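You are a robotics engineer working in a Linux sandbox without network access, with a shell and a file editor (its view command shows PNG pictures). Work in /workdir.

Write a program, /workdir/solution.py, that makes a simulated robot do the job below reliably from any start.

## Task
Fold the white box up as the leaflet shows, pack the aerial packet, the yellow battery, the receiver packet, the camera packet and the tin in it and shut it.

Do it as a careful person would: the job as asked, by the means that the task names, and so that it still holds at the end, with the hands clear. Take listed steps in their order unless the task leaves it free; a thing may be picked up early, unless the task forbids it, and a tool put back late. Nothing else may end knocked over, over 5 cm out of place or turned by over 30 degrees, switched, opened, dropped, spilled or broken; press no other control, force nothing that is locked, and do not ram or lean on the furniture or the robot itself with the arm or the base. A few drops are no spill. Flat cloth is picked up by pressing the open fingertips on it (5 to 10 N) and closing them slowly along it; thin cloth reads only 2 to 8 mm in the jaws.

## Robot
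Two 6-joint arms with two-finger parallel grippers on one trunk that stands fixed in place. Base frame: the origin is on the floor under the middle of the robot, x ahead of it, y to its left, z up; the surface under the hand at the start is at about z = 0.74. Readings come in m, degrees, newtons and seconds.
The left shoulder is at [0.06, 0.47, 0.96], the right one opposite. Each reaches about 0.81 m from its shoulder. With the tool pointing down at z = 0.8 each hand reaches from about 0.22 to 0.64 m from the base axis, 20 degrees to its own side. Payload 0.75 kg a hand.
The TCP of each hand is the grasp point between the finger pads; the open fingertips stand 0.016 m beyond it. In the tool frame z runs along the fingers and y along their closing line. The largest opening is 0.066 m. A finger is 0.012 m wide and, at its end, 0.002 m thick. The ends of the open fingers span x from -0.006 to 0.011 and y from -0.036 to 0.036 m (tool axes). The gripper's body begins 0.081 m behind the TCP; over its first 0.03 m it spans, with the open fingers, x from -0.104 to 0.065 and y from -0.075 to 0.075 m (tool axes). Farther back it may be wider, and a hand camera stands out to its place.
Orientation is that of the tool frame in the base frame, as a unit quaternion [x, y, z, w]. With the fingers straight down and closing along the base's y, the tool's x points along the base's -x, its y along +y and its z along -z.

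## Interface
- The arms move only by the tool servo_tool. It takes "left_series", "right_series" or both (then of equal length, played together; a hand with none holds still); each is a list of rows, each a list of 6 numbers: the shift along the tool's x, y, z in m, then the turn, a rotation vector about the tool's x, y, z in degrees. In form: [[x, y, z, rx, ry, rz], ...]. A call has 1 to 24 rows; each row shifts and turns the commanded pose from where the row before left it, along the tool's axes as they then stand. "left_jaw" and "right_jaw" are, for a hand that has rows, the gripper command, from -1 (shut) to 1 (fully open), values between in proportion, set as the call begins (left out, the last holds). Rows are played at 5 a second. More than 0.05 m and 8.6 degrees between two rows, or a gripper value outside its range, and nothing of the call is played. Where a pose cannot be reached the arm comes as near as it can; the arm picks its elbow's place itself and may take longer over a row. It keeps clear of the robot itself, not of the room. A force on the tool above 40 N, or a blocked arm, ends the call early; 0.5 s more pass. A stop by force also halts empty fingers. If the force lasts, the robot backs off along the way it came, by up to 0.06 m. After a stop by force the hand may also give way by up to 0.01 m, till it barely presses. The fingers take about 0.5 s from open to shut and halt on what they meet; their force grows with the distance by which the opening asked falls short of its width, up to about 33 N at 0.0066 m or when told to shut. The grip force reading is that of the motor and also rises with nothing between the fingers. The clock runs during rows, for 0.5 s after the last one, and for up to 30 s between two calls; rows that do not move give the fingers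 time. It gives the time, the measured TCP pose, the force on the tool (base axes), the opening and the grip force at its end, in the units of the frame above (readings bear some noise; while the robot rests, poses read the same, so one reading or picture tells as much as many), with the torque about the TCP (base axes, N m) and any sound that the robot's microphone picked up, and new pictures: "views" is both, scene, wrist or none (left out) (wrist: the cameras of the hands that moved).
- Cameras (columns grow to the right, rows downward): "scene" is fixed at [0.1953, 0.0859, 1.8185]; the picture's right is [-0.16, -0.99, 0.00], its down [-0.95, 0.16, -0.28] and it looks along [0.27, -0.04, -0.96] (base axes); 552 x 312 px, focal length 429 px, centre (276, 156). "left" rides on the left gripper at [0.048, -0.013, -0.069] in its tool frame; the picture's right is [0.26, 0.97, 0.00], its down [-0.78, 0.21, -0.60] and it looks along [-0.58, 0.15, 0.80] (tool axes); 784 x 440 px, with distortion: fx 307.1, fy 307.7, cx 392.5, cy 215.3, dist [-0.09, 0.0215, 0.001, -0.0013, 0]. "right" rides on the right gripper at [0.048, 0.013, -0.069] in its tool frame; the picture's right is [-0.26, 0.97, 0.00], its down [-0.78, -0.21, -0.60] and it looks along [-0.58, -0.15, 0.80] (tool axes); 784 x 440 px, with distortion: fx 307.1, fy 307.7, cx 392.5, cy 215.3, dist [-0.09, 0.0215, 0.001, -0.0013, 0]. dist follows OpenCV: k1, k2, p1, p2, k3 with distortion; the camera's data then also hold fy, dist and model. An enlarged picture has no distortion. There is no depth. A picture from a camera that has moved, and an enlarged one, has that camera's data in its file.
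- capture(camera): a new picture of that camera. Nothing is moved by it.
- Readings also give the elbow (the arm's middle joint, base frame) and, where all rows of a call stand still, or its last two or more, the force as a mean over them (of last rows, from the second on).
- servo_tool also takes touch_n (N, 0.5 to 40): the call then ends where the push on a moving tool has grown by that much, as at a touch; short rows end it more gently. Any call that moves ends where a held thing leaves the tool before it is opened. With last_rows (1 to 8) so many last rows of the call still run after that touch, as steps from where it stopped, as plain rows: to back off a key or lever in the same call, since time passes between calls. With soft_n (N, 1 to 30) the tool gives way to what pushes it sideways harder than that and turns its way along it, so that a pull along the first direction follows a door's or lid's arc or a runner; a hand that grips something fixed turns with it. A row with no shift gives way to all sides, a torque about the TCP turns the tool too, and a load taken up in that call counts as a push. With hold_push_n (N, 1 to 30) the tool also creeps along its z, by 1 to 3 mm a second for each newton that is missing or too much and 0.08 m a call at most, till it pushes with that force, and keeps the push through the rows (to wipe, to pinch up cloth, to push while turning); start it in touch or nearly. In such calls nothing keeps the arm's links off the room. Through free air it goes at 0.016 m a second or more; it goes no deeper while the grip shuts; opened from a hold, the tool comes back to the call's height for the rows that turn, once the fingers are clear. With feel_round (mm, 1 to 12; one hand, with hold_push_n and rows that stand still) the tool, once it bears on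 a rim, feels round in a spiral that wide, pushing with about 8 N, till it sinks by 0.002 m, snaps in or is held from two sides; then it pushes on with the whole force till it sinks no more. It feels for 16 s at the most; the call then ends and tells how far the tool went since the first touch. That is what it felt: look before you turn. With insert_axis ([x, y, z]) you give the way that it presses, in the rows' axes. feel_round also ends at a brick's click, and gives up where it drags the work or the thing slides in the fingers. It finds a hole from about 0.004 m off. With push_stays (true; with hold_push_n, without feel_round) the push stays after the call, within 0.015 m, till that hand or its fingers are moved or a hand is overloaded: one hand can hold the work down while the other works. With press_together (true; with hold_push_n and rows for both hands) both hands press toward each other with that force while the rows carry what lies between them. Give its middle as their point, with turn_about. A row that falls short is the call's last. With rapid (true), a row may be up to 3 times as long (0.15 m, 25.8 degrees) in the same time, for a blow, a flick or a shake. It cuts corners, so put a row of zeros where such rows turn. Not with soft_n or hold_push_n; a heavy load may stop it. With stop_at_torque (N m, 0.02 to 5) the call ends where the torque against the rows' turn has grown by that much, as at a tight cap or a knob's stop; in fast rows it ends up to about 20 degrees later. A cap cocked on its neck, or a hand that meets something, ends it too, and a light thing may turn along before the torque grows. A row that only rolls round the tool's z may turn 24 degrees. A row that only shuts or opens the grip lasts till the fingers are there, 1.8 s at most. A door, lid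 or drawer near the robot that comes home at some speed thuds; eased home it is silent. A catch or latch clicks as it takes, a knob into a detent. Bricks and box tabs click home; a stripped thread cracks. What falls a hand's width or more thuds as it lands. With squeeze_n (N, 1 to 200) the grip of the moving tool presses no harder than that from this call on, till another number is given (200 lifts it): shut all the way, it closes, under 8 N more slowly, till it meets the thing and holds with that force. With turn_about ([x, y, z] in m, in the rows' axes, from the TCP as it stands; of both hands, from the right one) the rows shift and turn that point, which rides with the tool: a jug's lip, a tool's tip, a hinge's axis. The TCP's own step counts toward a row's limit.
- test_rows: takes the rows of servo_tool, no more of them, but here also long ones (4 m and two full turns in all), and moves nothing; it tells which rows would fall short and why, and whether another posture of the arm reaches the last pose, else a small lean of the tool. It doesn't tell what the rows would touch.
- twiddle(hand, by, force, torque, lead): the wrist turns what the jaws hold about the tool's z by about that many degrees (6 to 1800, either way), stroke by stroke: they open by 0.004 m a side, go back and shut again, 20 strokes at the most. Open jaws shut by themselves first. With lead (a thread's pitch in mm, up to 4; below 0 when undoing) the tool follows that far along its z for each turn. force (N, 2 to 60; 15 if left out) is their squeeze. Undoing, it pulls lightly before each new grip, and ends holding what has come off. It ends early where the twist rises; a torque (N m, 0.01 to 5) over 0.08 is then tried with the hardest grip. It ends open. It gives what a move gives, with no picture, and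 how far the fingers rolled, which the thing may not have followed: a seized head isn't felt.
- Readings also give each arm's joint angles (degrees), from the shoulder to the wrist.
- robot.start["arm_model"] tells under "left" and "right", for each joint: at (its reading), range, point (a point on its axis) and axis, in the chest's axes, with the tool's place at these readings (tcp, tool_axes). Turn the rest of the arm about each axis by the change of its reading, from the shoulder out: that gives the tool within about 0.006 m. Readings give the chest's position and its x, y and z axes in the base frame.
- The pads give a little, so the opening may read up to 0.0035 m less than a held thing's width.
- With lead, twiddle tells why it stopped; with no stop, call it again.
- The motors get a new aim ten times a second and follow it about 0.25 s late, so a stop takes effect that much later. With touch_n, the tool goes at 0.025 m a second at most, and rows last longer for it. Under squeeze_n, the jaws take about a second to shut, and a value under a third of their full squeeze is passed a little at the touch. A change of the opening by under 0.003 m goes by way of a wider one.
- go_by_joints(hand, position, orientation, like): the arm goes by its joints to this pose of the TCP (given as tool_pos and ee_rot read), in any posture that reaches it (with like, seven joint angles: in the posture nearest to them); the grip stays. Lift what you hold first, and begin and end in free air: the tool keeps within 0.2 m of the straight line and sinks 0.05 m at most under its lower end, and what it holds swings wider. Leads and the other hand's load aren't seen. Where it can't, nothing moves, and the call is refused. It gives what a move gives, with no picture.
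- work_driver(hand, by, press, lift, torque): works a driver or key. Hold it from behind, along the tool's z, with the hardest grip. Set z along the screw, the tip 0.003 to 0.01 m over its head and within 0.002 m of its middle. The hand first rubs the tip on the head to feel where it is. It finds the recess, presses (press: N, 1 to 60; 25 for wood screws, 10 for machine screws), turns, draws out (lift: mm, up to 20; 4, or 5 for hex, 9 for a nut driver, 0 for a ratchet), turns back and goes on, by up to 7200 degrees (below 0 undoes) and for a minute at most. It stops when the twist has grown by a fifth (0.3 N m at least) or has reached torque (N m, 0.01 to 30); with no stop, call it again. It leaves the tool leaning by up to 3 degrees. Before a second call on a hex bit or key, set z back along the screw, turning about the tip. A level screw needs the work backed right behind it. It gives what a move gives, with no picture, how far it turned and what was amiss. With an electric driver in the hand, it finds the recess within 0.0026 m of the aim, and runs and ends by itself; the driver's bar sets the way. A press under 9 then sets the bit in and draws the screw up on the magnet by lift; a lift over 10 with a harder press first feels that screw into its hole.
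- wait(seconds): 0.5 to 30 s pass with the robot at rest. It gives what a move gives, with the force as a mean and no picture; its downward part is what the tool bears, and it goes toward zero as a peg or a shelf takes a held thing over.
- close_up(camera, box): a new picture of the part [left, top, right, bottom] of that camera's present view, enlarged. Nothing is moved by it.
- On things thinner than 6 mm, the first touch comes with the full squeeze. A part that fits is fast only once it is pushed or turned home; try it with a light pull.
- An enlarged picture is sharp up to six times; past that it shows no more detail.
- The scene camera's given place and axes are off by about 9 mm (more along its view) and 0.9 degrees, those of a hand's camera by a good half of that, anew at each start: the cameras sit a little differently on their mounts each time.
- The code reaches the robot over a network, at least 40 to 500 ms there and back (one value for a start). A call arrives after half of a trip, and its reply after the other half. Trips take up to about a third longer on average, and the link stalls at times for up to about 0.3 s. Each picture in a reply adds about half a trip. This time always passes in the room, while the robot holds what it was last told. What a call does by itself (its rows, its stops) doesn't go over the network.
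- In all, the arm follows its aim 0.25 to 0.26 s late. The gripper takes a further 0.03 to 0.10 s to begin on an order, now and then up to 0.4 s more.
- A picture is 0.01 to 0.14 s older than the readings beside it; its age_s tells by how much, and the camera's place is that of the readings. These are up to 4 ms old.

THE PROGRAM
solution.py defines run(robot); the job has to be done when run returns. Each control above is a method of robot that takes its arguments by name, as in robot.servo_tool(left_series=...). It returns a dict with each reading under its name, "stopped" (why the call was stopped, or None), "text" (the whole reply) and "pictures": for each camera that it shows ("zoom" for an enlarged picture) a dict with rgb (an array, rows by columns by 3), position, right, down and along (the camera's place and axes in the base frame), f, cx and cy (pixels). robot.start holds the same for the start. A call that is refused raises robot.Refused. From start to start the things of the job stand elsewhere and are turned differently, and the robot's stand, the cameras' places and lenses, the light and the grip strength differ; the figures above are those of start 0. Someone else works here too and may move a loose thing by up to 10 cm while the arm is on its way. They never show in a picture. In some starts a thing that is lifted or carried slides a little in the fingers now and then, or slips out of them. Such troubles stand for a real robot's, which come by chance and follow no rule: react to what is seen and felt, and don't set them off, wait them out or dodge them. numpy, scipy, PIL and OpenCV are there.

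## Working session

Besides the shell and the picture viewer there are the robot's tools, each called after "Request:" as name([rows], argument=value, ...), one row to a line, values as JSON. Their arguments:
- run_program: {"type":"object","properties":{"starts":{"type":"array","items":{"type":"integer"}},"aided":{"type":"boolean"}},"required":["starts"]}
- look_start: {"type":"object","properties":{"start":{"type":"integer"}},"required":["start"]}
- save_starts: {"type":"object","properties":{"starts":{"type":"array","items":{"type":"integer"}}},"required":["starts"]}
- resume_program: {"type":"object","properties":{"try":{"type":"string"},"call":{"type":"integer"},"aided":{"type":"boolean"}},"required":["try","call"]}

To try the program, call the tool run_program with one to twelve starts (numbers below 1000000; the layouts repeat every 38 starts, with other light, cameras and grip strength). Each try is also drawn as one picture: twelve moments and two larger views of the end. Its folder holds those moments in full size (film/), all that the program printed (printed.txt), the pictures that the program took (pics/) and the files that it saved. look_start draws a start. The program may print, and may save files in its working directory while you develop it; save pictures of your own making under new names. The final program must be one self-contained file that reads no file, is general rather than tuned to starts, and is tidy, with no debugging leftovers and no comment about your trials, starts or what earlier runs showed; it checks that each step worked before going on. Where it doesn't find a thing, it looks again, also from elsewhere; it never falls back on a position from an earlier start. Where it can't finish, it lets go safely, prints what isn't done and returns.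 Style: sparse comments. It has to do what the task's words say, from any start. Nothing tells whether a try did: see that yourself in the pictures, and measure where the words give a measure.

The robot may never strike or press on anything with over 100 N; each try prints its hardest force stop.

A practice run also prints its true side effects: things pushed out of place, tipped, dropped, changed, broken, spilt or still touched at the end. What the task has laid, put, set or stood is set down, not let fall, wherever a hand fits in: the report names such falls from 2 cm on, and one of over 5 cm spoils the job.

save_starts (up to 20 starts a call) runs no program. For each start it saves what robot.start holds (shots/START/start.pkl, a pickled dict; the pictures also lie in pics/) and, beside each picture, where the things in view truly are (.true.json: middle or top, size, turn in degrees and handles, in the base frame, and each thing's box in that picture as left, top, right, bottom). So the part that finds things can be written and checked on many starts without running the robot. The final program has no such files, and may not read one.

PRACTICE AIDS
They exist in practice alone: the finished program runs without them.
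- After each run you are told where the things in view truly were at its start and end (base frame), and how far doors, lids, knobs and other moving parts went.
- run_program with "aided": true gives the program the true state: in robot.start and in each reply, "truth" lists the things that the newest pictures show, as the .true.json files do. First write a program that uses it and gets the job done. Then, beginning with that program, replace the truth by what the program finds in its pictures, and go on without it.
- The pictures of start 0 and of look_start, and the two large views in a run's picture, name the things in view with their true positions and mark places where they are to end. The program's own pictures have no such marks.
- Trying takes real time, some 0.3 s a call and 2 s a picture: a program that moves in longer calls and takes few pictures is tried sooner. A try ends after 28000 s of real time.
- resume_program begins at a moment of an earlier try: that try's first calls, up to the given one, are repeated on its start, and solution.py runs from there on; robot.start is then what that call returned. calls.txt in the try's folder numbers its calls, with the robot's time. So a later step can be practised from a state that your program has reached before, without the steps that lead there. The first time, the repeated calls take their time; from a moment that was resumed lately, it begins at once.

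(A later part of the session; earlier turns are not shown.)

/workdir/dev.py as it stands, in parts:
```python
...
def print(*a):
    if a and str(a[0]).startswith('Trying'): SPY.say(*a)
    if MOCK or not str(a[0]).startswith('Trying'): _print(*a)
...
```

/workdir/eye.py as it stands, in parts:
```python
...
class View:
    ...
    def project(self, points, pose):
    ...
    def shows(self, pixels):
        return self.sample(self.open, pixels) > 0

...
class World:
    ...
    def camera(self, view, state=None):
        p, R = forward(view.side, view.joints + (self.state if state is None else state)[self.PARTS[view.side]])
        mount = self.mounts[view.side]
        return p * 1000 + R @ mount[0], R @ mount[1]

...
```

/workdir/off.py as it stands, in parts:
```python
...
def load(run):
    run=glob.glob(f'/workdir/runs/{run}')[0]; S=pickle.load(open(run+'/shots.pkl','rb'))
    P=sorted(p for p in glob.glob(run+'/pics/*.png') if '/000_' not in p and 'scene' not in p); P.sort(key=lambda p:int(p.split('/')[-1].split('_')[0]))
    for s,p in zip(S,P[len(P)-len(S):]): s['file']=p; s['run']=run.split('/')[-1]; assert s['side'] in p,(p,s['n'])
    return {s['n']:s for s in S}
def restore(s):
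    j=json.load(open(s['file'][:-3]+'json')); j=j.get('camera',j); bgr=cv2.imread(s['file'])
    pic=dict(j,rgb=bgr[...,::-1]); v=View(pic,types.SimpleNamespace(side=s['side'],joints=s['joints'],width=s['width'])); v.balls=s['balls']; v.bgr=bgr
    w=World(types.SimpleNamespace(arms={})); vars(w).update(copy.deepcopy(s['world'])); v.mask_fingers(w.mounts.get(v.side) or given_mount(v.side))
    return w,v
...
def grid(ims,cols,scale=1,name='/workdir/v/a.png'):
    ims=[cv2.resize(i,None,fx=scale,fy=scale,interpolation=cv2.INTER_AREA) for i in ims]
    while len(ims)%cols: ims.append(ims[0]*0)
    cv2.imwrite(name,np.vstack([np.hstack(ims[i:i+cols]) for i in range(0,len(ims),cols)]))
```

```bash
cd /workdir && cat pack.py main.py && cat dev.py && cat off.py t17.py t8.py
```

```text
from fold import *

# ---------------------------------------------------------------- the things

SLOTS = {'aerial packet': (-7, 0), 'yellow battery': (56, -25), 'receiver packet': (-56, -29), 'camera packet': (-56, 36),
         'tin': (56, 42)}


class Packer:
    """Finds, moves and packs the things. Places are in the base frame, in millimetres."""

    def __init__(self, bench):
        self.bench, self.world, self.things = bench, bench.world, bench.world.things
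        self.caution = 4

    def note(self, view):
        seen = self.world.spot_things(view)
        self.things.update(seen)
        return seen

    def search(self, names, least=0):
        """Looks over the table, from more and more places, till these things have shown; returns the pictures."""
        def look(arm, x, y):
            bench.park(bench.other(arm))
            views.append(bench.wide_view(arm, (x, -y * SIGN[arm.side])))
            missing.difference_update(self.note(views[-1]))

        bench, missing, views = self.bench, set(names), []
        for place in ((430, 330), (430, 130), (540, 250), (340, 420), (520, 430), (330, 200), (560, 80), (330, 540)):
            side = sum(self.things[name].centre[1] for name in missing if name in self.things)
            for arm in sorted(bench.rig.arms.values(), key=lambda a: SIGN[a.side] * side):
                if missing or len(views) < least:
                    bench.attempt(lambda: look(arm, *place))
        if missing:
            raise Trouble('not found: ' + ', '.join(missing))
        return views

    def close_look(self, arm, name, toward):
        """Whether the thing shows near its place; a second look leans away, as glare may hide it."""
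        bench, world = self.bench, self.world
        for lean in (0, 22):
            centre = self.things[name].centre
            outward = np.cross(rz(bench.bearing(arm, centre)) @ X, Z)
            bench.park(bench.other(arm))
            bench.travel(arm, bench.gaze(arm, centre, 200, lambda more: spin(outward, lean + more) @ pointing(toward, 0)), OPEN)
            view = bench.shoot(arm)
            if abs(world.to_box(centre)[:2]).max() < 100 and world.angles['front'] > 45 and not bench.track(view):
                bench.locate()
            if name in self.note(view):
                return True
        return False

    def obstacles(self, name):
        points = [thing.edges() for other, thing in self.things.items() if other != name]
        card = np.vstack([np.linspace(shape, np.roll(shape, 1, 0), 20).reshape(-1, 3) for shape in outlines(self.world.angles).values()])
        return np.vstack(points + [self.world.to_base(card[card[:, 2] > 20])])

    @staticmethod
    def grasp(centre, height, toward, tilt):
        R = pointing(toward, tilt)
        tip = centre + rz(toward) @ [8 * sin(tilt), 0, 6.5 - height / 2 + 5 * abs(sin(tilt))]
        return tip / 1000 - R @ TIP, R

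    def cost(self, arm, pose, width, obstacles):
        ends = pose, (pose[0] + 0.075 * Z, pose[1])
        if not all(within_reach(arm.side, end, 32) for end in ends):
            return np.inf
        joints, balls = [inverse(arm.side, end) for end in ends], 1000 * hull(arm.side, pose, width / 1000)
        room = (np.linalg.norm(balls[:, None, :3] - obstacles, axis=2) - balls[:, 3:]).min()
        stand = (np.hypot(np.maximum(balls[:, 0] - 175, 0), np.maximum(balls[:, 2] - 835, 0)) - balls[:, 3]).min()
        leeway = 1000 * self.bench.rig.leeway(arm.side, pose, width / 1000)
        if room < -7 or stand < 12 or leeway < self.caution:
            return np.inf
        strain = max(max(0, 48 - q[2]) + max(0, 15 - q[4]) + 0.06 * abs(q[5]) + 0.05 * abs(q[3]) for q in joints)
        return 3 * max(0, 6 - room) + 2 * max(0, 24 - leeway) + strain

    def plan(self, name, places):
        """The cheapest way to take a thing to one of the places(arm, turn), each a cost, a point and the tool's azimuth."""
        thing, obstacles, best = self.things[name], self.obstacles(name), (np.inf, None)
        turns = range(0, 360, 20) if thing.round else (0, 180) + (90, 270) * int(thing.size[0] < 56)
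        for arm in self.bench.rig.arms.values():
            for turn in turns:
                width = thing.size[1 if turn % 180 == 0 else 0]
                for tilt in (0, 8, 16, 24, 32, 40, 46, -8):
                    take = self.grasp(thing.centre, thing.size[2], thing.yaw + turn, tilt)
                    first, opening = min((self.cost(arm, take, w, obstacles) + 0.4 * (OPEN - w) + 0.3 * abs(tilt), w)
                                         for w in np.minimum(OPEN, width + np.array([40, 22, 12])))
                    for extra, point, toward in places(arm, 0 if thing.round else turn) if first < best[0] else ():
                        if first + extra < best[0]:
                            put = self.grasp(point + thing.size[2] / 2 * Z, thing.size[2], toward, tilt)
                            total = first + extra + self.cost(arm, put, width + 6, obstacles)
                            best = min(best, (total, (arm, turn, take, opening, width, put, point, toward)), key=lambda c: c[0])
        return best[1]

    def carry(self, arm, thing, pose, height):
        rig = self.bench.rig
        way = [drawn_in(arm.side, (np.r_[p[:2], pose[0][2] + height], R)) for p, R in rig.sweep(arm, (pose[0] + height * Z, pose[1]))]
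        return rig.move({arm: rig.skirt(arm, way, thing.size[0] / 2000)}, step=0.03)

    def reach(self, arm, pose, step):
        """A straight move. In a stretched arm the joints' own friction may read as a push, so there a stop is not final."""
        for _ in range(4):
            stop = self.bench.rig.move({arm: pose}, step=step)
            if not stop or 'force' not in stop or arm.joints[2] > 48:
                break
        return stop

    def lower(self, arm, pose):
        """Goes down to a pose or a touch, taking out the arm's error on the way; returns why it was stopped early, or None."""
        rig = self.bench.rig
        for height in (0.026, 0.026, 0.01):
            stop = self.reach(arm, (pose[0] + height * Z, pose[1]), 0.015)
            if stop:
                return stop
        free = arm.feel()[2]
        for height in (0.005, 0.002, 0, 0):
            if rig.move({arm: (pose[0] + height * Z, pose[1])}, step=0.003) or arm.feel()[2] > max(free, 0) + 6:
                break
            if arm.pose[0][2] < pose[0][2] + 0.0015:
                break
        return 'something is in the way' if arm.pose[0][2] > pose[0][2] + 0.009 else None

    def transfer(self, name, places):
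        """Looks at a thing closely, takes it and sets it down at one of the places; False if there is no way to."""
        bench, rig = self.bench, self.bench.rig
        for _ in range(4):
            plan = self.plan(name, places)
            if plan is None:
                return False
            before = self.things[name]
            if not self.close_look(plan[0], name, before.yaw + plan[1]):
                self.search([name])
            elif np.linalg.norm(self.things[name].centre - before.centre) < 30:
                break
        plan = self.plan(name, places)
        if plan is None:
            return False
        arm, turn, take, opening, width, put, point, toward = plan
        thing, height = self.things[name], 0.064 if self.world.angles['front'] > 45 else 0.04
        bench.park(bench.other(arm))
        rig.travel(arm, (take[0] + 0.075 * Z, take[1]))
        bench.move({arm: arm.goal}, jaws={arm: opening}, rest=2)
        stop = self.lower(arm, take) or rig.move({arm: arm.goal}, jaws={arm: 0}, rest=4, free=False)
        if stop or abs(1000 * arm.width - width + 1) > 5:
            self.caution = min(20, self.caution + 4)
            raise Trouble(f'the {name} was not gripped')
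        stop = self.reach(arm, (take[0] + height * Z, take[1]), 0.02) or self.carry(arm, thing, put, height)
        stop = stop or self.lower(arm, put)
        if stop and 1000 * arm.width > width - 8:
            put, point, toward = take, thing.centre - thing.size[2] / 2 * Z, thing.yaw + turn
            rig.move({arm: (np.r_[arm.goal[0][:2], put[0][2] + height], arm.goal[1])}, step=0.02)
            self.carry(arm, thing, put, height)
            self.lower(arm, put)
        elif 1000 * arm.width < width - 8:
            point = np.r_[1000 * arm.pose[0][:2], 1000 * TABLE]
        self.things[name] = Thing(name, point + thing.size[2] / 2 * Z, toward - turn, thing.size)
        rig.move({arm: arm.goal}, jaws={arm: width + 7}, rest=3, free=False)
        bench.rise(arm, 110)
        if not self.close_look(arm, name, toward):
            self.search([name])
        if stop and self.world.angles['front'] > 45:
            bench.park(bench.arm(1))
            bench.locate()
        return True

    def draw_near(self, name):
        """Drags a thing that cannot be gripped toward a shoulder, with a fingertip on its top."""
        bench = self.bench
        arm = min(bench.rig.arms.values(), key=lambda a: np.linalg.norm(1000 * SHOULDER[a.side] - self.things[name].centre))
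        bearing = bench.bearing(arm, self.things[name].centre)
        if not self.close_look(arm, name, bearing):
            return self.search([name])
        thing, obstacles = self.things[name], self.obstacles(name)
        for off, tilt in itertools.product((0, 30, -30, 60, -60, 90, -90), (15, 30, 45, 55)):
            R, shifts = pointing(bearing, tilt), np.linspace(0, -50, 6)[:, None] * (rz(bearing + off) @ X)
            way = [((thing.centre + thing.size[2] / 2 * Z + shift) / 1000 - R @ TIP, R) for shift in shifts]
            swept = np.vstack([thing.edges() + shift for shift in shifts[2:]])
            if np.linalg.norm(swept[:, None] - obstacles, axis=2).min() > 7 and all(self.cost(arm, p, 0, obstacles) < 99 for p in way):
                bench.travel(arm, (way[0][0] + 0.075 * Z, R), 0)
                bench.move({arm: (way[0][0] + 0.008 * Z, R)}, step=0.02)
                bench.press({arm: [(*pose, -7 * Z) for pose in way]})
                thing.centre += shifts[-1]
                return bench.rise(arm, 110)
        raise Trouble(f'the {name} cannot be reached')

    def work_area(self):
        """The cells of the table that the blank and the fingers at its edges will need."""
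        world, home = self.world, self.bench.home
        back = home(min(398, self.bench.room_behind([(153, -70), (153, 0), (150, 135), (150, -135)], 35)))
        area = np.any([world.footprint(place, 15) for place in np.linspace(world.place, back, 8)], axis=0)
        area |= world.footprint(back, 48) | world.footprint(home(402), 48)
        across, along = np.moveaxis((GRID[..., :2] - home()[:2]) @ world.mirror[:2, :2], -1, 0)
        return area | (abs(across + 15) < 70) & (along > -290) & (along < 365)

    def in_area(self, area, points):
        i, j = np.round((points[:, :2] - GRID[0, 0, :2]) / CELL).astype(int).T
        return area[np.clip(i, 0, area.shape[0] - 1), np.clip(j, 0, area.shape[1] - 1)].any()

    def handy(self, arm, point, yaw):
        """Whether a thing that lay so could be taken with the tilt that reaching into the box needs."""
        q = inverse(arm.side, self.grasp(point + 11 * Z, 22, yaw, 28))
        return q is not None and q[4] > 14 and abs(q[3]) < 100

    def table_places(self, name, area):
        """Free spots on either side where a thing may lie with its length toward the shoulder."""
        thing, spots = self.things[name], {}
        others = np.vstack([other.edges() for other in self.things.values() if other is not thing])
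        for arm in self.bench.rig.arms.values():
            found = []
            for x, y in ((x, y) for x in range(320, 530, 20) for y in range(260, 490, 20)):
                point = np.array([x, -y * SIGN[arm.side], 1000 * TABLE])
                for yaw in self.bench.bearing(arm, point) + np.array([0, -35, 35]):
                    edges = Thing(name, point, yaw, thing.size).edges()
                    room = np.linalg.norm(edges[:, None, :2] - others[:, :2], axis=2).min()
                    on_table = edges[:, 0].min() > 280 and edges[:, 0].max() < 565 and abs(edges[:, 1]).max() < 505
                    room = min([room] + [prop.distance(edges).min() - 20 for prop in self.bench.rig.props])
                    if room > 14 and on_table and not self.in_area(area, edges) and self.handy(arm, point, yaw):
                        found.append((max(0, 45 - room) + 0.03 * np.linalg.norm(point - thing.centre) + 0.05 * max(0, y - 420), point, yaw))
            spots[arm] = sorted(found, key=lambda c: c[0])[:12]
        return lambda arm, turn: [(cost, point, yaw + turn + flip) for cost, point, yaw in spots[arm] for flip in (0, 180)]

    def slot(self, name):
        x, y = SLOTS[name]
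        return np.array([x if name == 'aerial packet' else x * self.world.mirror[1, 1], y, CARD])

    def slot_places(self, name):
        return lambda arm, turn: [(0, self.world.to_base(self.slot(name)), self.world.place[2] + toward)
                                  for toward in (90, -90) if turn % 180 == 0]

    def inside(self, name):
        x, y, _ = self.world.to_box(self.things[name].corners()).T
        return abs(x).max() < 89 and y.min() > -67 and y.max() < 74

    def packed(self, name):
        thing = self.things[name]
        askew = 0 if thing.round else abs(wrap(2 * (thing.yaw - self.world.place[2] - 90))) / 2
        return self.inside(name) and np.linalg.norm((self.world.to_box(thing.centre) - self.slot(name))[:2]) < 10 and askew < 12

    def clear(self):
        """Lays aside the things that are in the way of the folding."""
        area = self.work_area()
        wider = cv2.dilate(area.astype(np.uint8), np.ones((5, 5), np.uint8)) > 0
        for _ in range(14):
            names = [name for name, thing in self.things.items() if self.in_area(area, thing.edges())]
            if not names:
                return
            self.bench.attempt(lambda: any(self.transfer(k, self.table_places(k, wider)) for k in names) or self.draw_near(names[0]))
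        raise Trouble('no room could be made for the folding')

    def pack_one(self, name):
        self.bench.station(0, 0, ease=6)
        if not self.transfer(name, self.slot_places(name)):
            if not self.transfer(name, self.table_places(name, self.world.footprint(self.world.place, 45))):
                self.draw_near(name)

    def check(self):
        """Looks into the box, and seeks each thing whose colour is not where it was put."""
        bench, world = self.bench, self.world
        bench.park(bench.arm(1))
        view = bench.top_view(-1, [0, -25, 20], 260)
        bench.track(view)
        masks, pose = view.masks(world.tints[view.side]), world.camera(view)
        for name, thing in list(self.things.items()):
            rim = thing.centre + (thing.edges() - thing.centre) * [0.7, 0.7, 1]
            if view.sample(masks[name], view.project(rim, pose)).mean() < 0.4:
                arm = bench.arm(1 if self.slot(name)[1] > 0 else -1)
< truncated lines 267-347 >
...  self.ensure(lambda: self.angles[name] > 82, lambda attempt: fold_wing(self.bench, s, 150 + 3 * attempt),
                        lambda: self.bench.survey(1, [40 * s, 220, 30], choices({name: range(0, 116, 4)})))

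    def flap(self):
        self.ensure(lambda: self.angles['flap'] > 42, lambda _: fold_flap(self.bench),
                    lambda: self.bench.survey(1, [0, 260, 20], choices({'flap': range(0, 100, 4)})))

    def lid(self):
        def measure():
            self.bench.survey(-1, [0, -20, 50], options, 0.3)

        def measure_open():
            self.bench.locate()
            measure()

        lid = Lid(self.bench)
        options = [dict(back=a, lid=b, flap=88 if a + b > 160 else 48) for a in range(0, 91, 6) for b in range(0, 97, 6)]
        self.ensure(lambda: self.angles['back'] > 16, lambda _: lid.lift(), measure_open)
        self.ensure(lambda: self.angles['back'] + self.angles['lid'] > 172, lambda _: lid.shut(), measure)

    def steps(self):
        return [('find the blank and the things', self.find), ('make room for the folding', self.packer.clear),
                ('fold the sides up', self.sides), ('turn the ears in', self.ears), ('lock the front wall', self.front),
                ('fold the wings up', self.wings), ('fold the flap up', self.flap), ('pack the things', self.packer.pack),
                ('shut the lid', self.lid)]


def run(robot):
    job = Job(robot)
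    steps = job.steps()
    try:
        while steps:
            steps[0][1]()
            steps.pop(0)
        print('The box is folded, packed and shut.')
    except Exception as error:
        print(f'Stopped ({error}). Not done:', ', '.join(what for what, _ in steps))
    job.bench.retreat()
    for arm in job.bench.rig.arms.values():
        job.bench.attempt(lambda: job.bench.park(arm))
from main import *
import pickle,os,hashlib,traceback,time,copy
np.set_printoptions(precision=1,suppress=True,linewidth=200)
CFG=dict(stop=None,first=None,true_angles=False,verbose=1)
exec(open('/workdir/cfg.py').read())
def I(v): return '['+' '.join(f'{x:.0f}' for x in np.ravel(v))+']'
def short(k): return ''.join(w[0] for w in k.split()).upper() if ' ' in k else k
class Spy:
    def __init__(s,robot):
        s.robot,s.Refused,s.start=robot,robot.Refused,robot.start; s.n=0; s.last=robot.start; s.t=robot.start['t']; s.truth=robot.start.get('truth') or []; s.log=open('log.txt','w'); s.shots=[]; s.job=None; s.fmax=0
    def say(s,*a,loud=False):
        line=f'{s.n:4d} '+' '.join(str(x) for x in a); s.log.write(line+'\n'); s.log.flush()
        if loud and (MOCK or 'FAILED' in line or 'DONE' in line): print(line)
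    def __getattr__(s,name):
        def call(**k):
            try: r=getattr(s.robot,name)(**k)
            except s.Refused as e:
                s.n+=1; s.say('REFUSED',name,str(e)[:150],loud=True); raise
            s.n+=1
            if 't' in r: s.last=r; s.t=r['t']
            if r.get('truth'): s.truth=r['truth']
            if r.get('stopped'): s.say('!!',r['stopped'][:100],loud='left the tool' not in r['stopped'])
            for l in r['text'].split('\n'):
                if 'heard' in l or 'out of reach' in l: s.say('>>',l[:140],loud=True)
            return r
        return call
    def names(s):
        flip=s.job.bench.world.mirror[1,1]<0
        TN={'front':'front wall','rim':'wall top','inner':'inner wall','back':'back wall','lid':'lid','flap':'lid flap'}
        for a,b in (('near','right' if flip else 'left'),('far','left' if flip else 'right')):
            for c,d in (('side','side'),('front ear','front ear'),('back ear','back ear'),('wing','lid wing')): TN[a+' '+c]=b+' '+d
        return TN
    def angles(s):
        now={t['name'][10:]:t['now'] for t in s.truth if 'now' in t}
        return {k:now[v] for k,v in s.names().items() if v in now}
    def box(s):
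        for t in s.truth:
            if t['name']=='white box': return np.array([t['centre'][0]*1000,t['centre'][1]*1000,(t['yaw']+90)%180-90])
    def key(s): return '/workdir/ck/'+hashlib.md5(repr([round(s.last['t'],1),np.round(s.last['left_tool_pos'],3).tolist(),np.round(s.last['right_tool_pos'],3).tolist()]).encode()).hexdigest()[:12]+'.pkl'
    def save(s,what):
        j=s.job; b=j.bench; w=b.world; b.rig.wait(0.5)
        st=dict(n=s.n,stage=s.stage,world={k:v for k,v in vars(w).items() if k not in('rig','things')},things={k:(t.name,t.centre,t.yaw,t.size) for k,t in w.things.items()},
            bench={k:(v.side if isinstance(v,Arm) else v) for k,v in vars(b).items() if k not in('rig','world','overviews')},props=[(p.name,p.place) for p in b.rig.props],arms={k:vars(a) for k,a in b.rig.arms.items()},
            job={k:v for k,v in vars(j).items() if k not in ('bench','packer','angles')})
        pickle.dump(st,open(s.key(),'wb')); s.say('CK',what,f't={s.t:.0f}'); pickle.dump(s.shots,open('shots.pkl','wb'))
    def load(s):
        import glob
        def far(f):
            st=pickle.load(open(f,'rb')); return sum(np.linalg.norm(st['arms'][k]['told'][0]-s.last[k+'_tool_pos'])+0.001*abs(st['arms'][k]['joints']-s.job.bench.rig.arms[k].joints).sum() for k in SIGN)+(CFG.get('n',st['n'])!=st['n'])
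        f=s.key() if os.path.exists(s.key()) else min(glob.glob('/workdir/ck/*.pkl'),key=far)
        print('checkpoint',f,far(f),s.last['t'])
        st=pickle.load(open(f,'rb')); j=s.job; b=j.bench; w=b.world; s.n=st['n']
        w.angles.update(st['world'].pop('angles')); vars(w).update(st['world']); w.things.update({k:Thing(*t) for k,t in st['things'].items()})
        vars(b).update(st['bench']); b.holder=b.rig.arms.get(b.holder); vars(j).update(st['job'])
        for k,a in b.rig.arms.items(): vars(a).update(st['arms'][k])
        b.rig.props=[Prop(*p) for p in st.get('props',[])]
        return st['stage']
SPY=None
def after(cls,name):
    def deco(f):
        old=getattr(cls,name)
        def new(self,*a,**k):
            r=old(self,*a,**k); f(self,r,*a,**k); return r
        setattr(cls,name,new)
    return deco
def before(cls,name):
    def deco(f):
        old=getattr(cls,name)
        def new(self,*a,**k):
            f(self,*a,**k); return old(self,*a,**k)
        setattr(cls,name,new)
    return deco
def angs(d): return ' '.join(f'{short(k)}={v:.0f}' for k,v in d.items() if abs(v)>0.5)
@after(Bench,'shoot')
def _(b,v,arm):
    w=b.world; caller=[f.name for f in traceback.extract_stack()[:-2] if f.name not in('new','<lambda>')][-3:]
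    SPY.shots.append(copy.deepcopy(dict(n=SPY.n,side=v.side,joints=v.joints,width=v.width,balls=v.balls,caller=caller,world={k:x for k,x in vars(w).items() if k not in('rig','things')},truth=SPY.truth,angles=SPY.angles(),box=SPY.box())))
    SPY.say('shot',v.side[0],'/'.join(caller),'true',angs(SPY.angles()))
@after(World,'fit')
def _(w,f,view,*a,**k):
    if CFG['verbose']>1: SPY.say(f'  fit {f.share:.2f} {f.count}')
@after(World,'accept')
def _(w,r,f):
    T=SPY.angles(); tb=SPY.box()
    SPY.say(f'  accept {f.share:.2f} {f.count} place',w.place,'err',w.place-tb if tb is not None else '',' '.join(f'{short(k)}={w.angles[k]:.0f}'+(f'({T[k]:.0f})' if k in T else '') for k in f.free))
@after(Bench,'track')
def _(b,r,*a,**k):
    if not r: SPY.say('  TRACK FAILED',loud=True)
@after(Bench,'survey')
def _(b,r,end,target,options=None,share=0):
    T=SPY.angles(); w=b.world; names=list(options[0]) if options else []
    SPY.say('survey',' '.join(f'{short(k)}={w.angles[k]:.0f}'+(f'({T[k]:.0f})' if k in T else '') for k in names),'<<<'*any(abs(w.angles[k]-T.get(k,w.angles[k]))>4 for k in names))
    if CFG['true_angles']: w.angles.update(T)
@before(World,'scan')
def _(w,view,options): SPY.shots[-1]['options']=options
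@before(Bench,'slide')
def _(b,goal): SPY.say('slide',b.world.place,'->',goal)
@after(Bench,'hold')
def _(b,r,arm,*a,**k): SPY.say('hold',arm.side[0],I(b.where(arm)),'down',round(b.down),I(b.felt(arm)))
@after(Bench,'move')
def _(b,r,paths,*a,**k):
    if CFG['verbose']: SPY.say('   ',' | '.join(f"{x.side[0]} {I(b.where(x))} w{1000*x.width:.0f} F{I(b.felt(x))} raw{np.linalg.norm(x.force):.0f}" for x in b.rig.arms.values() if x in paths or x is b.holder),angs(SPY.angles()))
@after(Lever,'pry')
def _(l,r,*a): SPY.say('pry',l.name,a,r,f'turned {l.turned:.0f} push {l.push:.0f} give {l.give:.0f}',angs(SPY.angles()),loud=not r)
@after(Packer,'note')
def _(p,seen,view):
    T={t['name']:t for t in SPY.truth}
    SPY.say('  things',' | '.join(f"{k[:3]} {I(t.centre[:2])}{t.yaw:.0f}"+(f" e{I(t.centre[:2]-1000*np.array(T[k]['centre'][:2]))}{wrap(2*(t.yaw-T[k]['yaw']))/2:.0f}" if k in T else '')+'*'*int(t.size[1]<t.size[2]) for k,t in seen.items()))
@after(Packer,'transfer')
def _(p,r,name,*a,**k): SPY.say('transfer',name,r,I(p.world.to_box(p.things[name].centre)),loud=True)
@before(Job,'ensure')
def _(j,done,*a,**k):
    if not done(): SPY.save('ensure')
@before(Packer,'pack_one')
def _(p,*a,**k): SPY.save('pack_one')
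@after(Lever,'bear_down')
def _(l,r,*a): SPY.say('bear',l.name,f'{azimuth(l.tip()-[0,1.5])+2.4:.1f}',I(l.force()),angs(SPY.angles()))
@after(Roll,'step')
def _(l,r,leading,backing,*a,**k):
    A=SPY.angles(); tip=l.tip()
    if 'inner' not in A: return
    up=180-A['front']; c=np.array([0,1.5])+47.9*ray(up)+6.9*ray(up-A['rim']); d=up-A['rim']-A['inner']
    SPY.say('roll',f"{A['front']:.0f}/{A['rim']:.0f}/{A['inner']:.0f} s{A.get('near side',0):.0f},{A.get('far side',0):.0f} e{A.get('near front ear',0):.0f},{A.get('far front ear',0):.0f} r{(tip-c)@ray(d):.0f} g{(tip-c)@ray(d+90)-1.5:.0f} m{I(leading-tip)} L{I(l.load)} F{I(l.bench.felt(l.arm)[1:])}")
@after(Bench,'locate')
def _(b,r): SPY.say('locate',b.world.place)
@after(Roll,'latch')
def _(l,r): SPY.say('latch',r,angs(SPY.angles()),loud=True)
@after(Packer,'lower')
def _(p,r,arm,pose): SPY.say('  lower',r,'miss',I(1000*(arm.pose[0]-pose[0])),'F',I(arm.feel()),f'w{1000*arm.width:.0f} at',I(1000*pose[0]))
@before(Packer,'draw_near')
def _(p,name): SPY.save('draw_near '+name)
_print=print
def print(*a):
    if a and str(a[0]).startswith('Trying'): SPY.say(*a)
    if MOCK or not str(a[0]).startswith('Trying'): _print(*a)
def run(robot):
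    global SPY
    SPY=spy=Spy(robot); spy.job=job=Job(spy); steps=job.steps(); i=0
    if robot.start['t']>0.5: i=spy.load()
    if CFG['first'] is not None: i=CFG['first']
    try:
        for spy.stage in range(i,len(steps) if CFG['stop'] is None else CFG['stop']):
            spy.say('==',steps[spy.stage][0],f't={spy.t:.0f}',loud=True)
            if spy.stage: spy.save('stage')
            steps[spy.stage][1]()
        spy.stage+=1; spy.save('end'); spy.say('DONE',f't={spy.t:.0f}',loud=True)
    except Exception as e:
        spy.say('FAILED',repr(e),' < '.join(f'{f.name}:{f.lineno}' for f in traceback.extract_tb(e.__traceback__)[::-1] if f.name not in('new','<lambda>')),loud=True)
        if MOCK and not isinstance(e,Trouble): raise
    pickle.dump(spy.shots,open('shots.pkl','wb'))
    job.bench.retreat(); job.bench.park(*job.bench.rig.arms.values())
MOCK=False
"""offline helpers"""
import sys,pickle,glob,json,types,copy,time
from main import *
np.set_printoptions(precision=1,suppress=True,linewidth=190)
def load(run):
    run=glob.glob(f'/workdir/runs/{run}')[0]; S=pickle.load(open(run+'/shots.pkl','rb'))
    P=sorted(p for p in glob.glob(run+'/pics/*.png') if '/000_' not in p and 'scene' not in p); P.sort(key=lambda p:int(p.split('/')[-1].split('_')[0]))
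    for s,p in zip(S,P[len(P)-len(S):]): s['file']=p; s['run']=run.split('/')[-1]; assert s['side'] in p,(p,s['n'])
    return {s['n']:s for s in S}
def restore(s):
    j=json.load(open(s['file'][:-3]+'json')); j=j.get('camera',j); bgr=cv2.imread(s['file'])
    pic=dict(j,rgb=bgr[...,::-1]); v=View(pic,types.SimpleNamespace(side=s['side'],joints=s['joints'],width=s['width'])); v.balls=s['balls']; v.bgr=bgr
    w=World(types.SimpleNamespace(arms={})); vars(w).update(copy.deepcopy(s['world'])); v.mask_fingers(w.mounts.get(v.side) or given_mount(v.side))
    return w,v
def draw(v,f=None,scale=1,text=''):
    o=cv2.resize(v.bgr,None,fx=scale,fy=scale,interpolation=cv2.INTER_CUBIC)
    if f is not None and hasattr(f,'hits'):
        for u,h in zip(f.edges.pixels,f.hits): cv2.circle(o,(int((u[0]+.5)*scale),int((u[1]+.5)*scale)),1+(scale>1),(0,200,0) if h else (0,0,255),-1)
    cv2.putText(o,text,(5,o.shape[0]-10),0,0.6,(0,255,255),1); return o
def grid(ims,cols,scale=1,name='/workdir/v/a.png'):
    ims=[cv2.resize(i,None,fx=scale,fy=scale,interpolation=cv2.INTER_AREA) for i in ims]
    while len(ims)%cols: ims.append(ims[0]*0)
    cv2.imwrite(name,np.vstack([np.hstack(ims[i:i+cols]) for i in range(0,len(ims),cols)]))
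from off import *
ims=[]
for r in ('064_start39','064_start58'):
    S=load(r); L=[s for s in S.values() if s['caller'][-1]=='wide_view' and s['side']=='left'][1:]
    for s in (L[0],L[3]):
        w,v=restore(s); m=v.masks(w.tints['left']); t=[t for t in s['truth'] if t['name']=='receiver packet'][0]
        u=v.project(np.array(t['centre'])*1000,w.camera(v)).astype(int); c=v.chroma()-w.tints['left']
        print(r,s['n'],w.tints['left'].round(2),u,np.median(c[u[1]-8:u[1]+8,u[0]-8:u[0]+8].reshape(-1,2),0).round(2).tolist(),np.median(v.soft[u[1]-8:u[1]+8,u[0]-8:u[0]+8].reshape(-1,3),0))
        o=v.bgr.copy(); o[m['receiver packet']]=(255,0,255); ims+=[v.bgr,o]
grid(ims,4,0.5)
# detection of things over runs
from off import *
import collections, multiprocessing
def job(run):
    out=[]
    for n,s in load(run).items():
        if not {'close_look','wide_view','check','top_view'}&set(s['caller']) or s['side'] not in s['world']['tints'] or 'survey' in s['caller'] or 'slide' in s['caller'] or 'calibrate' in s['caller']: continue
        w,v=restore(s); pose=w.camera(v); seen=w.spot_things(v)
        off=np.r_[(w.place-s['box'])[:2],0] if s['box'] is not None and abs(w.place-s['box'])[:2].max()<15 else np.zeros(3)
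        T={t['name']:t for t in s['truth']}
        for k in SIZES:
            if k in T:
                th=Thing(k,np.array(T[k]['centre'])*1000+off,T[k]['yaw'],SIZES[k]); px=v.project(th.centre+(th.corners()-th.centre)*1.25,pose)
                vis=v.shows(px).all() and (th.centre-pose[0])@pose[1][:,2]>0 and not hidden(w.to_box(th.corners()),w.to_box(pose[0]),[panel_frame(a,w.angles) for a in NAMES])[len(th.corners())//2:].any() and not behind(th.corners(),pose[0],1000*v.balls).any()
                out.append((run,n,k,vis,None if k not in seen else np.linalg.norm((seen[k].centre-th.centre)[:2]),s['caller'][-1]))
    return out
if __name__=='__main__':
    R=sum(multiprocessing.Pool(2).map(job,[r.split('/')[-1] for a in sys.argv[1:] for r in sorted(glob.glob('runs/'+a))]),[])
    for k in SIZES:
        L=[r for r in R if r[2]==k]
        print(k,'visible',sum(r[3] for r in L),'found',sum(r[4] is not None for r in L),'missed',[f'{r[0][2:3]}_{r[0][9:]}:{r[1]}{r[5][0]}' for r in L if r[3] and r[4] is None],'wrong',[(r[0],r[1],round(r[4])) for r in L if r[4] is not None and r[4]>14])
```

```bash
cd /workdir && python3 t17.py && sed -n 1,75p main.py && sed -n 255,282p pack.py
```

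```text
064_start39 32 [0.2 0.3] [474  31] [0.05999999865889549, 0.019999999552965164] [250.7 219.6 154.7]
064_start39 56 [0.2 0.3] [383  88] [0.12999999523162842, 0.03999999910593033] [244.4 199.7 135.3]
064_start58 32 [0.2 0.3] [463  43] [-0.10000000149011612, 0.11999999731779099] [252.8 238.6 169.3]
064_start58 56 [0.2 0.3] [373  99] [0.05999999865889549, 0.009999999776482582] [252.3 217.1 158.9]
from pack import *

# ---------------------------------------------------------------- the job

class Job:
    def __init__(self, robot):
        self.bench = Bench(robot)
        self.packer = Packer(self.bench)
        self.angles = self.bench.world.angles

    def ensure(self, done, act, measure, tries=4):
        """Acts and measures till the result is there."""
        for attempt in range(tries):
            if done():
                return
            self.bench.attempt(lambda: act(attempt))
            self.bench.insist(measure)
        if not done():
            raise Trouble('it would not stay')

    def find(self):
        self.bench.insist(self.bench.calibrate)
        self.bench.insist(lambda: self.bench.find_props(self.packer.search(SLOTS, 2)))

    def measure_side(self, s):
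        side, ears = SIDES[s] + ' side', [f'{SIDES[s]} {end} ear' for end in ENDS.values()]
        options = choices({side: range(0, 100, 4)})
        if max(self.angles[ear] for ear in ears) < 20:
            options = [{**option, **dict.fromkeys(ears, ear * (option[side] > 60))} for option in options for ear in (-4, -14, -26)]
        self.bench.survey(-1, [45 * s, -30, 40], options)

    def sides(self):
        for s, side in SIDES.items():
            self.ensure(lambda: self.angles[side + ' side'] > 70, lambda _: fold_side(self.bench, s), lambda: self.measure_side(s))

    def ears(self):
        for end in (-1, 1):
            for s, side in SIDES.items():
                name = f'{side} {ENDS[end]} ear'
                options = choices({side + ' side': range(62, 95, 4), name: range(-90, 160, 6)})
                self.ensure(lambda: self.angles[name] > 74, lambda attempt: fold_ear(self.bench, s, end, 16 - 3 * attempt),
                            lambda: self.bench.survey(end, [45 * s, 70 * end, 30], options))

    def front(self):
        for s, side in SIDES.items():
            self.ensure(lambda: self.angles[side + ' side'] > 78, lambda _: fold_side(self.bench, s, 92, None), lambda: self.measure_side(s))
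        options = [dict(front=a, rim=min(b, 45), inner=max(0, b - 45)) for a in range(0, 70, 6) for b in range(0, 130, 12)]
        options += [dict(front=90, rim=80, inner=b) for b in range(20, 101, 10)]

        def locked():
            return self.angles['front'] > 84 and self.angles['rim'] + self.angles['inner'] > 168

        def measure():
            # Once both tabs were heard to click home, only the box's place is left to measure.
            if not locked():
                return self.bench.survey(-1, [0, -55, 30], options)
            self.bench.park(self.bench.arm(1))
            self.bench.locate()

        self.ensure(locked, lambda _: Roll(self.bench).run(), measure, 6)

    def wings(self):
        for s, side in SIDES.items():
            name = side + ' wing'
            self.ensure(lambda: self.angles[name] > 82, lambda attempt: fold_wing(self.bench, s, 150 + 3 * attempt),
                        lambda: self.bench.survey(1, [40 * s, 220, 30], choices({name: range(0, 116, 4)})))

    def flap(self):
        self.ensure(lambda: self.angles['flap'] > 42, lambda _: fold_flap(self.bench),
                    lambda: self.bench.survey(1, [0, 260, 20], choices({'flap': range(0, 100, 4)})))

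    def lid(self):
        def measure():
            self.bench.survey(-1, [0, -20, 50], options, 0.3)


    def check(self):
        """Looks into the box, and seeks each thing whose colour is not where it was put."""
        bench, world = self.bench, self.world
        bench.park(bench.arm(1))
        view = bench.top_view(-1, [0, -25, 20], 260)
        bench.track(view)
        masks, pose = view.masks(world.tints[view.side]), world.camera(view)
        for name, thing in list(self.things.items()):
            rim = thing.centre + (thing.edges() - thing.centre) * [0.7, 0.7, 1]
            if view.sample(masks[name], view.project(rim, pose)).mean() < 0.4:
                arm = bench.arm(1 if self.slot(name)[1] > 0 else -1)
                if not self.close_look(arm, name, world.place[2] + 90 * SIGN[arm.side]):
                    self.search([name])

    def pack(self):
        bench, tries = self.bench, dict.fromkeys(SLOTS, 0)
        bench.insist(lambda: bench.park(*bench.rig.arms.values()))
        bench.insist(lambda: bench.station(0, 0))
        for _ in range(24):
            names = [name for name in SLOTS if not (self.packed(name) or tries[name] > 2 and self.inside(name))]
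            if names:
                name = min(names, key=lambda k: (tries[k] > 4, not self.inside(k)))
                tries[name] += 1
                bench.attempt(lambda: self.pack_one(name))
            elif bench.attempt(self.check) and all(map(self.inside, SLOTS)):
                return
        raise Trouble('not all things could be packed')
```

View /workdir/v/a.png

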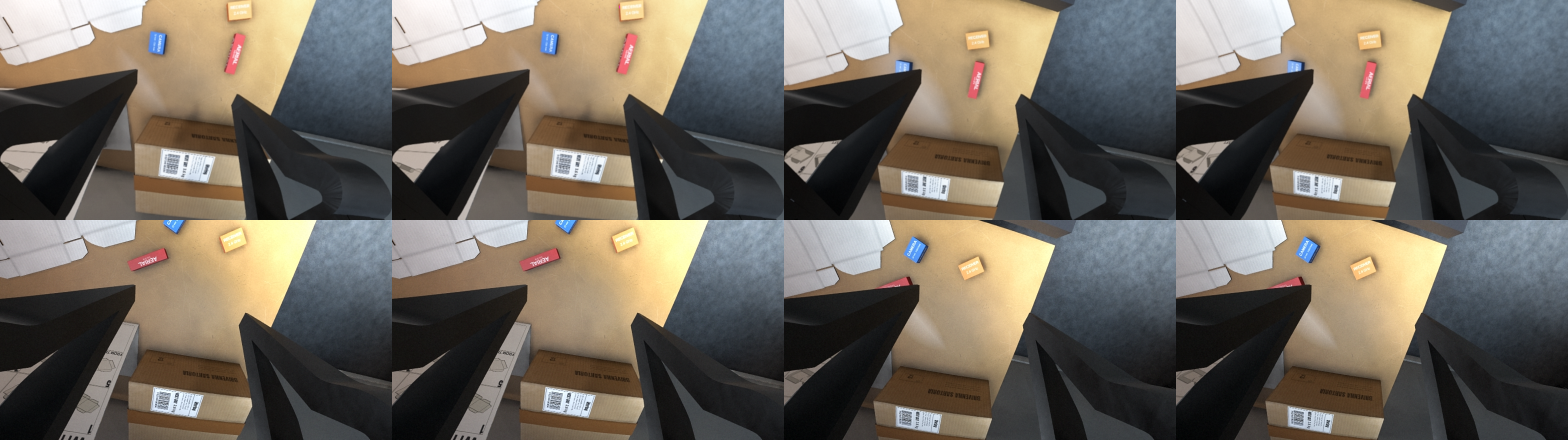

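```bash
cd /workdir && cat > t18.py <<'E'
from off import *
ims=[]
for r in ('064_start39','064_start58'):
    S=load(r); 
    for s in S.values():
        if s['side'] not in s['world']['tints']: continue
        w,v=restore(s); T=[t for t in s['truth'] if t['name']=='receiver packet']
        if not T: continue
        pose=w.camera(v); c=np.array(T[0]['centre'])*1000
        u=v.project(c,pose)
        if not (v.shows(u) and (c-pose[0])@pose[1][:,2]>0): continue
        o=cv2.getRectSubPix(v.bgr,(80,80),tuple(map(float,u))); o=cv2.resize(o,None,fx=3,fy=3,interpolation=cv2.INTER_CUBIC)
        d=pose[0]-c; cv2.putText(o,f"{s['n']} {d.round()}",(2,14),0,0.45,(0,0,0),1); ims.append(o)
        g=cv2.getRectSubPix(v.bgr,(80,80),tuple(map(float,u)))[...,::-1]
        inner=g[30:50,30:50].reshape(-1,3); ring=np.vstack([g[:6].reshape(-1,3),g[-6:].reshape(-1,3),g[:,:6].reshape(-1,3),g[:,-6:].reshape(-1,3)])
        print(r,s['n'],s['side'],d.round(),'thing',np.percentile(inner,25,axis=0),'table',np.median(ring,0))
grid(ims[:24],6)
E
python3 t18.py
```

```text
064_start39 8 right [ 105. -630.  216.] thing [181.  106.8  61. ] table [208. 170. 117.]
064_start39 11 right [  71. -666.  132.] thing [174.  104.8  69.8] table [192. 157. 116.]
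064_start39 14 right [ 153. -615.  147.] thing [172.8  96.   53. ] table [147.5 135.  115. ]
064_start39 32 left [100. -79. 405.] thing [248. 217. 150.] table [225. 189. 137.]
064_start39 40 left [  95. -276.  420.] thing [224.8 182.8 114. ] table [221. 185. 129.]
064_start39 56 left [ 10.  12. 409.] thing [242. 191. 121.] table [203. 170. 123.]
064_start39 72 left [  -0. -210.  407.] thing [240. 210. 142.] table [223. 189. 134.]
064_start39 88 left [  0. 132. 409.] thing [225. 202. 146.] table [204. 175. 130.]
064_start39 96 left [ 94. -77. 417.] thing [245.  213.8 149. ] table [224. 189. 136.]
064_start39 107 left [  94. -276.  420.] thing [225.8 180.5 114. ] table [230. 193. 135.]
064_start39 118 left [ 10.  11. 409.] thing [247. 195. 123.] table [206. 173. 125.]
064_start39 134 left [   0. -210.  406.] thing [252. 220. 150.] table [234. 198. 140.]
064_start39 150 left [  1. 133. 408.] thing [238. 213. 155.] table [215. 185. 138.]
064_start39 158 left [ 94. -78. 417.] thing [250. 220. 153.] table [229. 193. 139.]
064_start39 169 left [  95. -276.  419.] thing [222.8 180.  113. ] table [226. 189. 132.]
064_start39 180 left [ 11.  11. 408.] thing [251. 204. 129.] table [217. 182. 132.]
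064_start39 196 left [   0. -210.  407.] thing [238. 208. 142.] table [221. 187. 132.]
064_start39 212 left [ -0. 133. 410.] thing [224. 201. 145.] table [202. 174. 130.]
064_start58 8 right [  80. -639.  209.] thing [130.8  65.8  29.2] table [116.   99.5  75. ]
064_start58 11 right [  47. -675.  129.] thing [123.8  72.   33. ] table [124.  94.  74.]
064_start58 14 right [ 125. -625.  142.] thing [132.  67.  28.] table [95. 73. 71.]
064_start58 32 left [ 86. -72. 407.] thing [251.  230.8 144.8] table [247. 205. 142.]
064_start58 40 left [  79. -239.  416.] thing [251. 232. 138.] table [253. 210. 141.]
064_start58 56 left [ -5.  19. 409.] thing [250. 206. 138.] table [217. 182. 130.]
064_start58 72 left [ -15. -202.  406.] thing [252. 238. 152.] table [252. 210. 142.]
064_start58 88 left [-15. 140. 409.] thing [252. 237. 165.] table [245. 208. 154.]
064_start58 99 left [ 79. -70. 418.] thing [251.  230.  145.8] table [248. 206. 143.]
064_start58 107 left [  78. -239.  417.] thing [251. 228. 136.] table [251. 207. 138.]
064_start58 118 left [ -5.  19. 409.] thing [250. 219. 146.] table [231. 194. 139.]
064_start58 134 left [ -14. -201.  406.] thing [253. 248. 159.] table [254. 220. 149.]
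064_start58 150 left [-15. 140. 409.] thing [252.  234.  162.8] table [242. 206. 152.]
064_start58 161 left [ 79. -70. 417.] thing [251. 226. 143.] table [242.5 202.  139. ]
064_start58 169 left [  79. -239.  416.] thing [251. 232. 137.] table [253. 210. 140.]
064_start58 180 left [ -5.  20. 410.] thing [250. 213. 142.] table [225. 188. 136.]
064_start58 196 left [ -14. -201.  407.] thing [251. 229. 147.] table [245.  202.5 136. ]
064_start58 212 left [-14. 141. 409.] thing [252. 246. 171.] table [253. 216. 159.]
```

View /workdir/v/a.png

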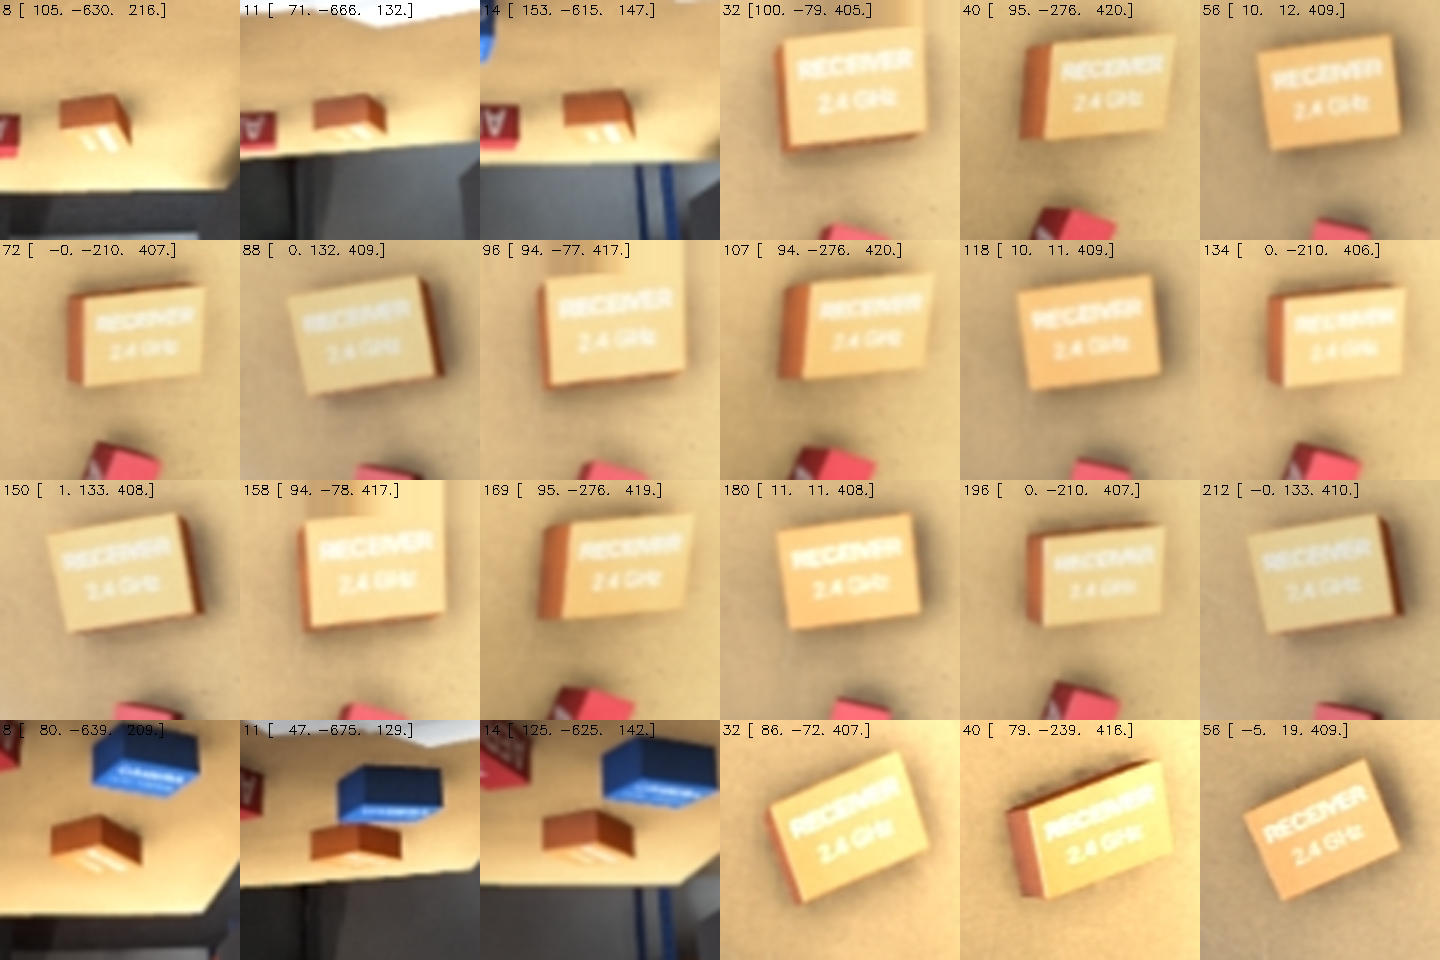

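```bash
cd /workdir && ls shots | tr '\n' ' '; ls runs/064_start39 runs/064_start39/pics | head -30; cat > t19.py <<'E'
from off import *
F=sorted(glob.glob('runs/064_start*/pics/000_scene.png'))+sorted(glob.glob('runs/063_start*/pics/000_scene.png'))
ims=[]
for f in F:
    o=cv2.imread(f); cv2.putText(o,f.split('/')[1][4:],(5,20),0,0.8,(0,255,255),2); ims.append(o)
grid(ims,5,0.55)
E
python3 t19.py
```

```text
0 1 10 11 12 13 14 15 16 17 18 19 2 20 21 22 23 24 25 26 27 28 29 3 30 31 32 33 34 35 36 37 4 5 6 7 8 9 runs/064_start39:
calls.txt
film
film.png
log.txt
pics
printed.txt
shots.pkl
solution.py

runs/064_start39/pics:
000_left.json
000_left.png
000_right.json
000_right.png
000_scene.json
000_scene.png
005_right.json
005_right.png
009_right.json
009_right.png
013_right.json
013_right.png
017_right.json
017_right.png
023_left.json
023_left.png
027_left.json
027_left.png
030_left.json
```

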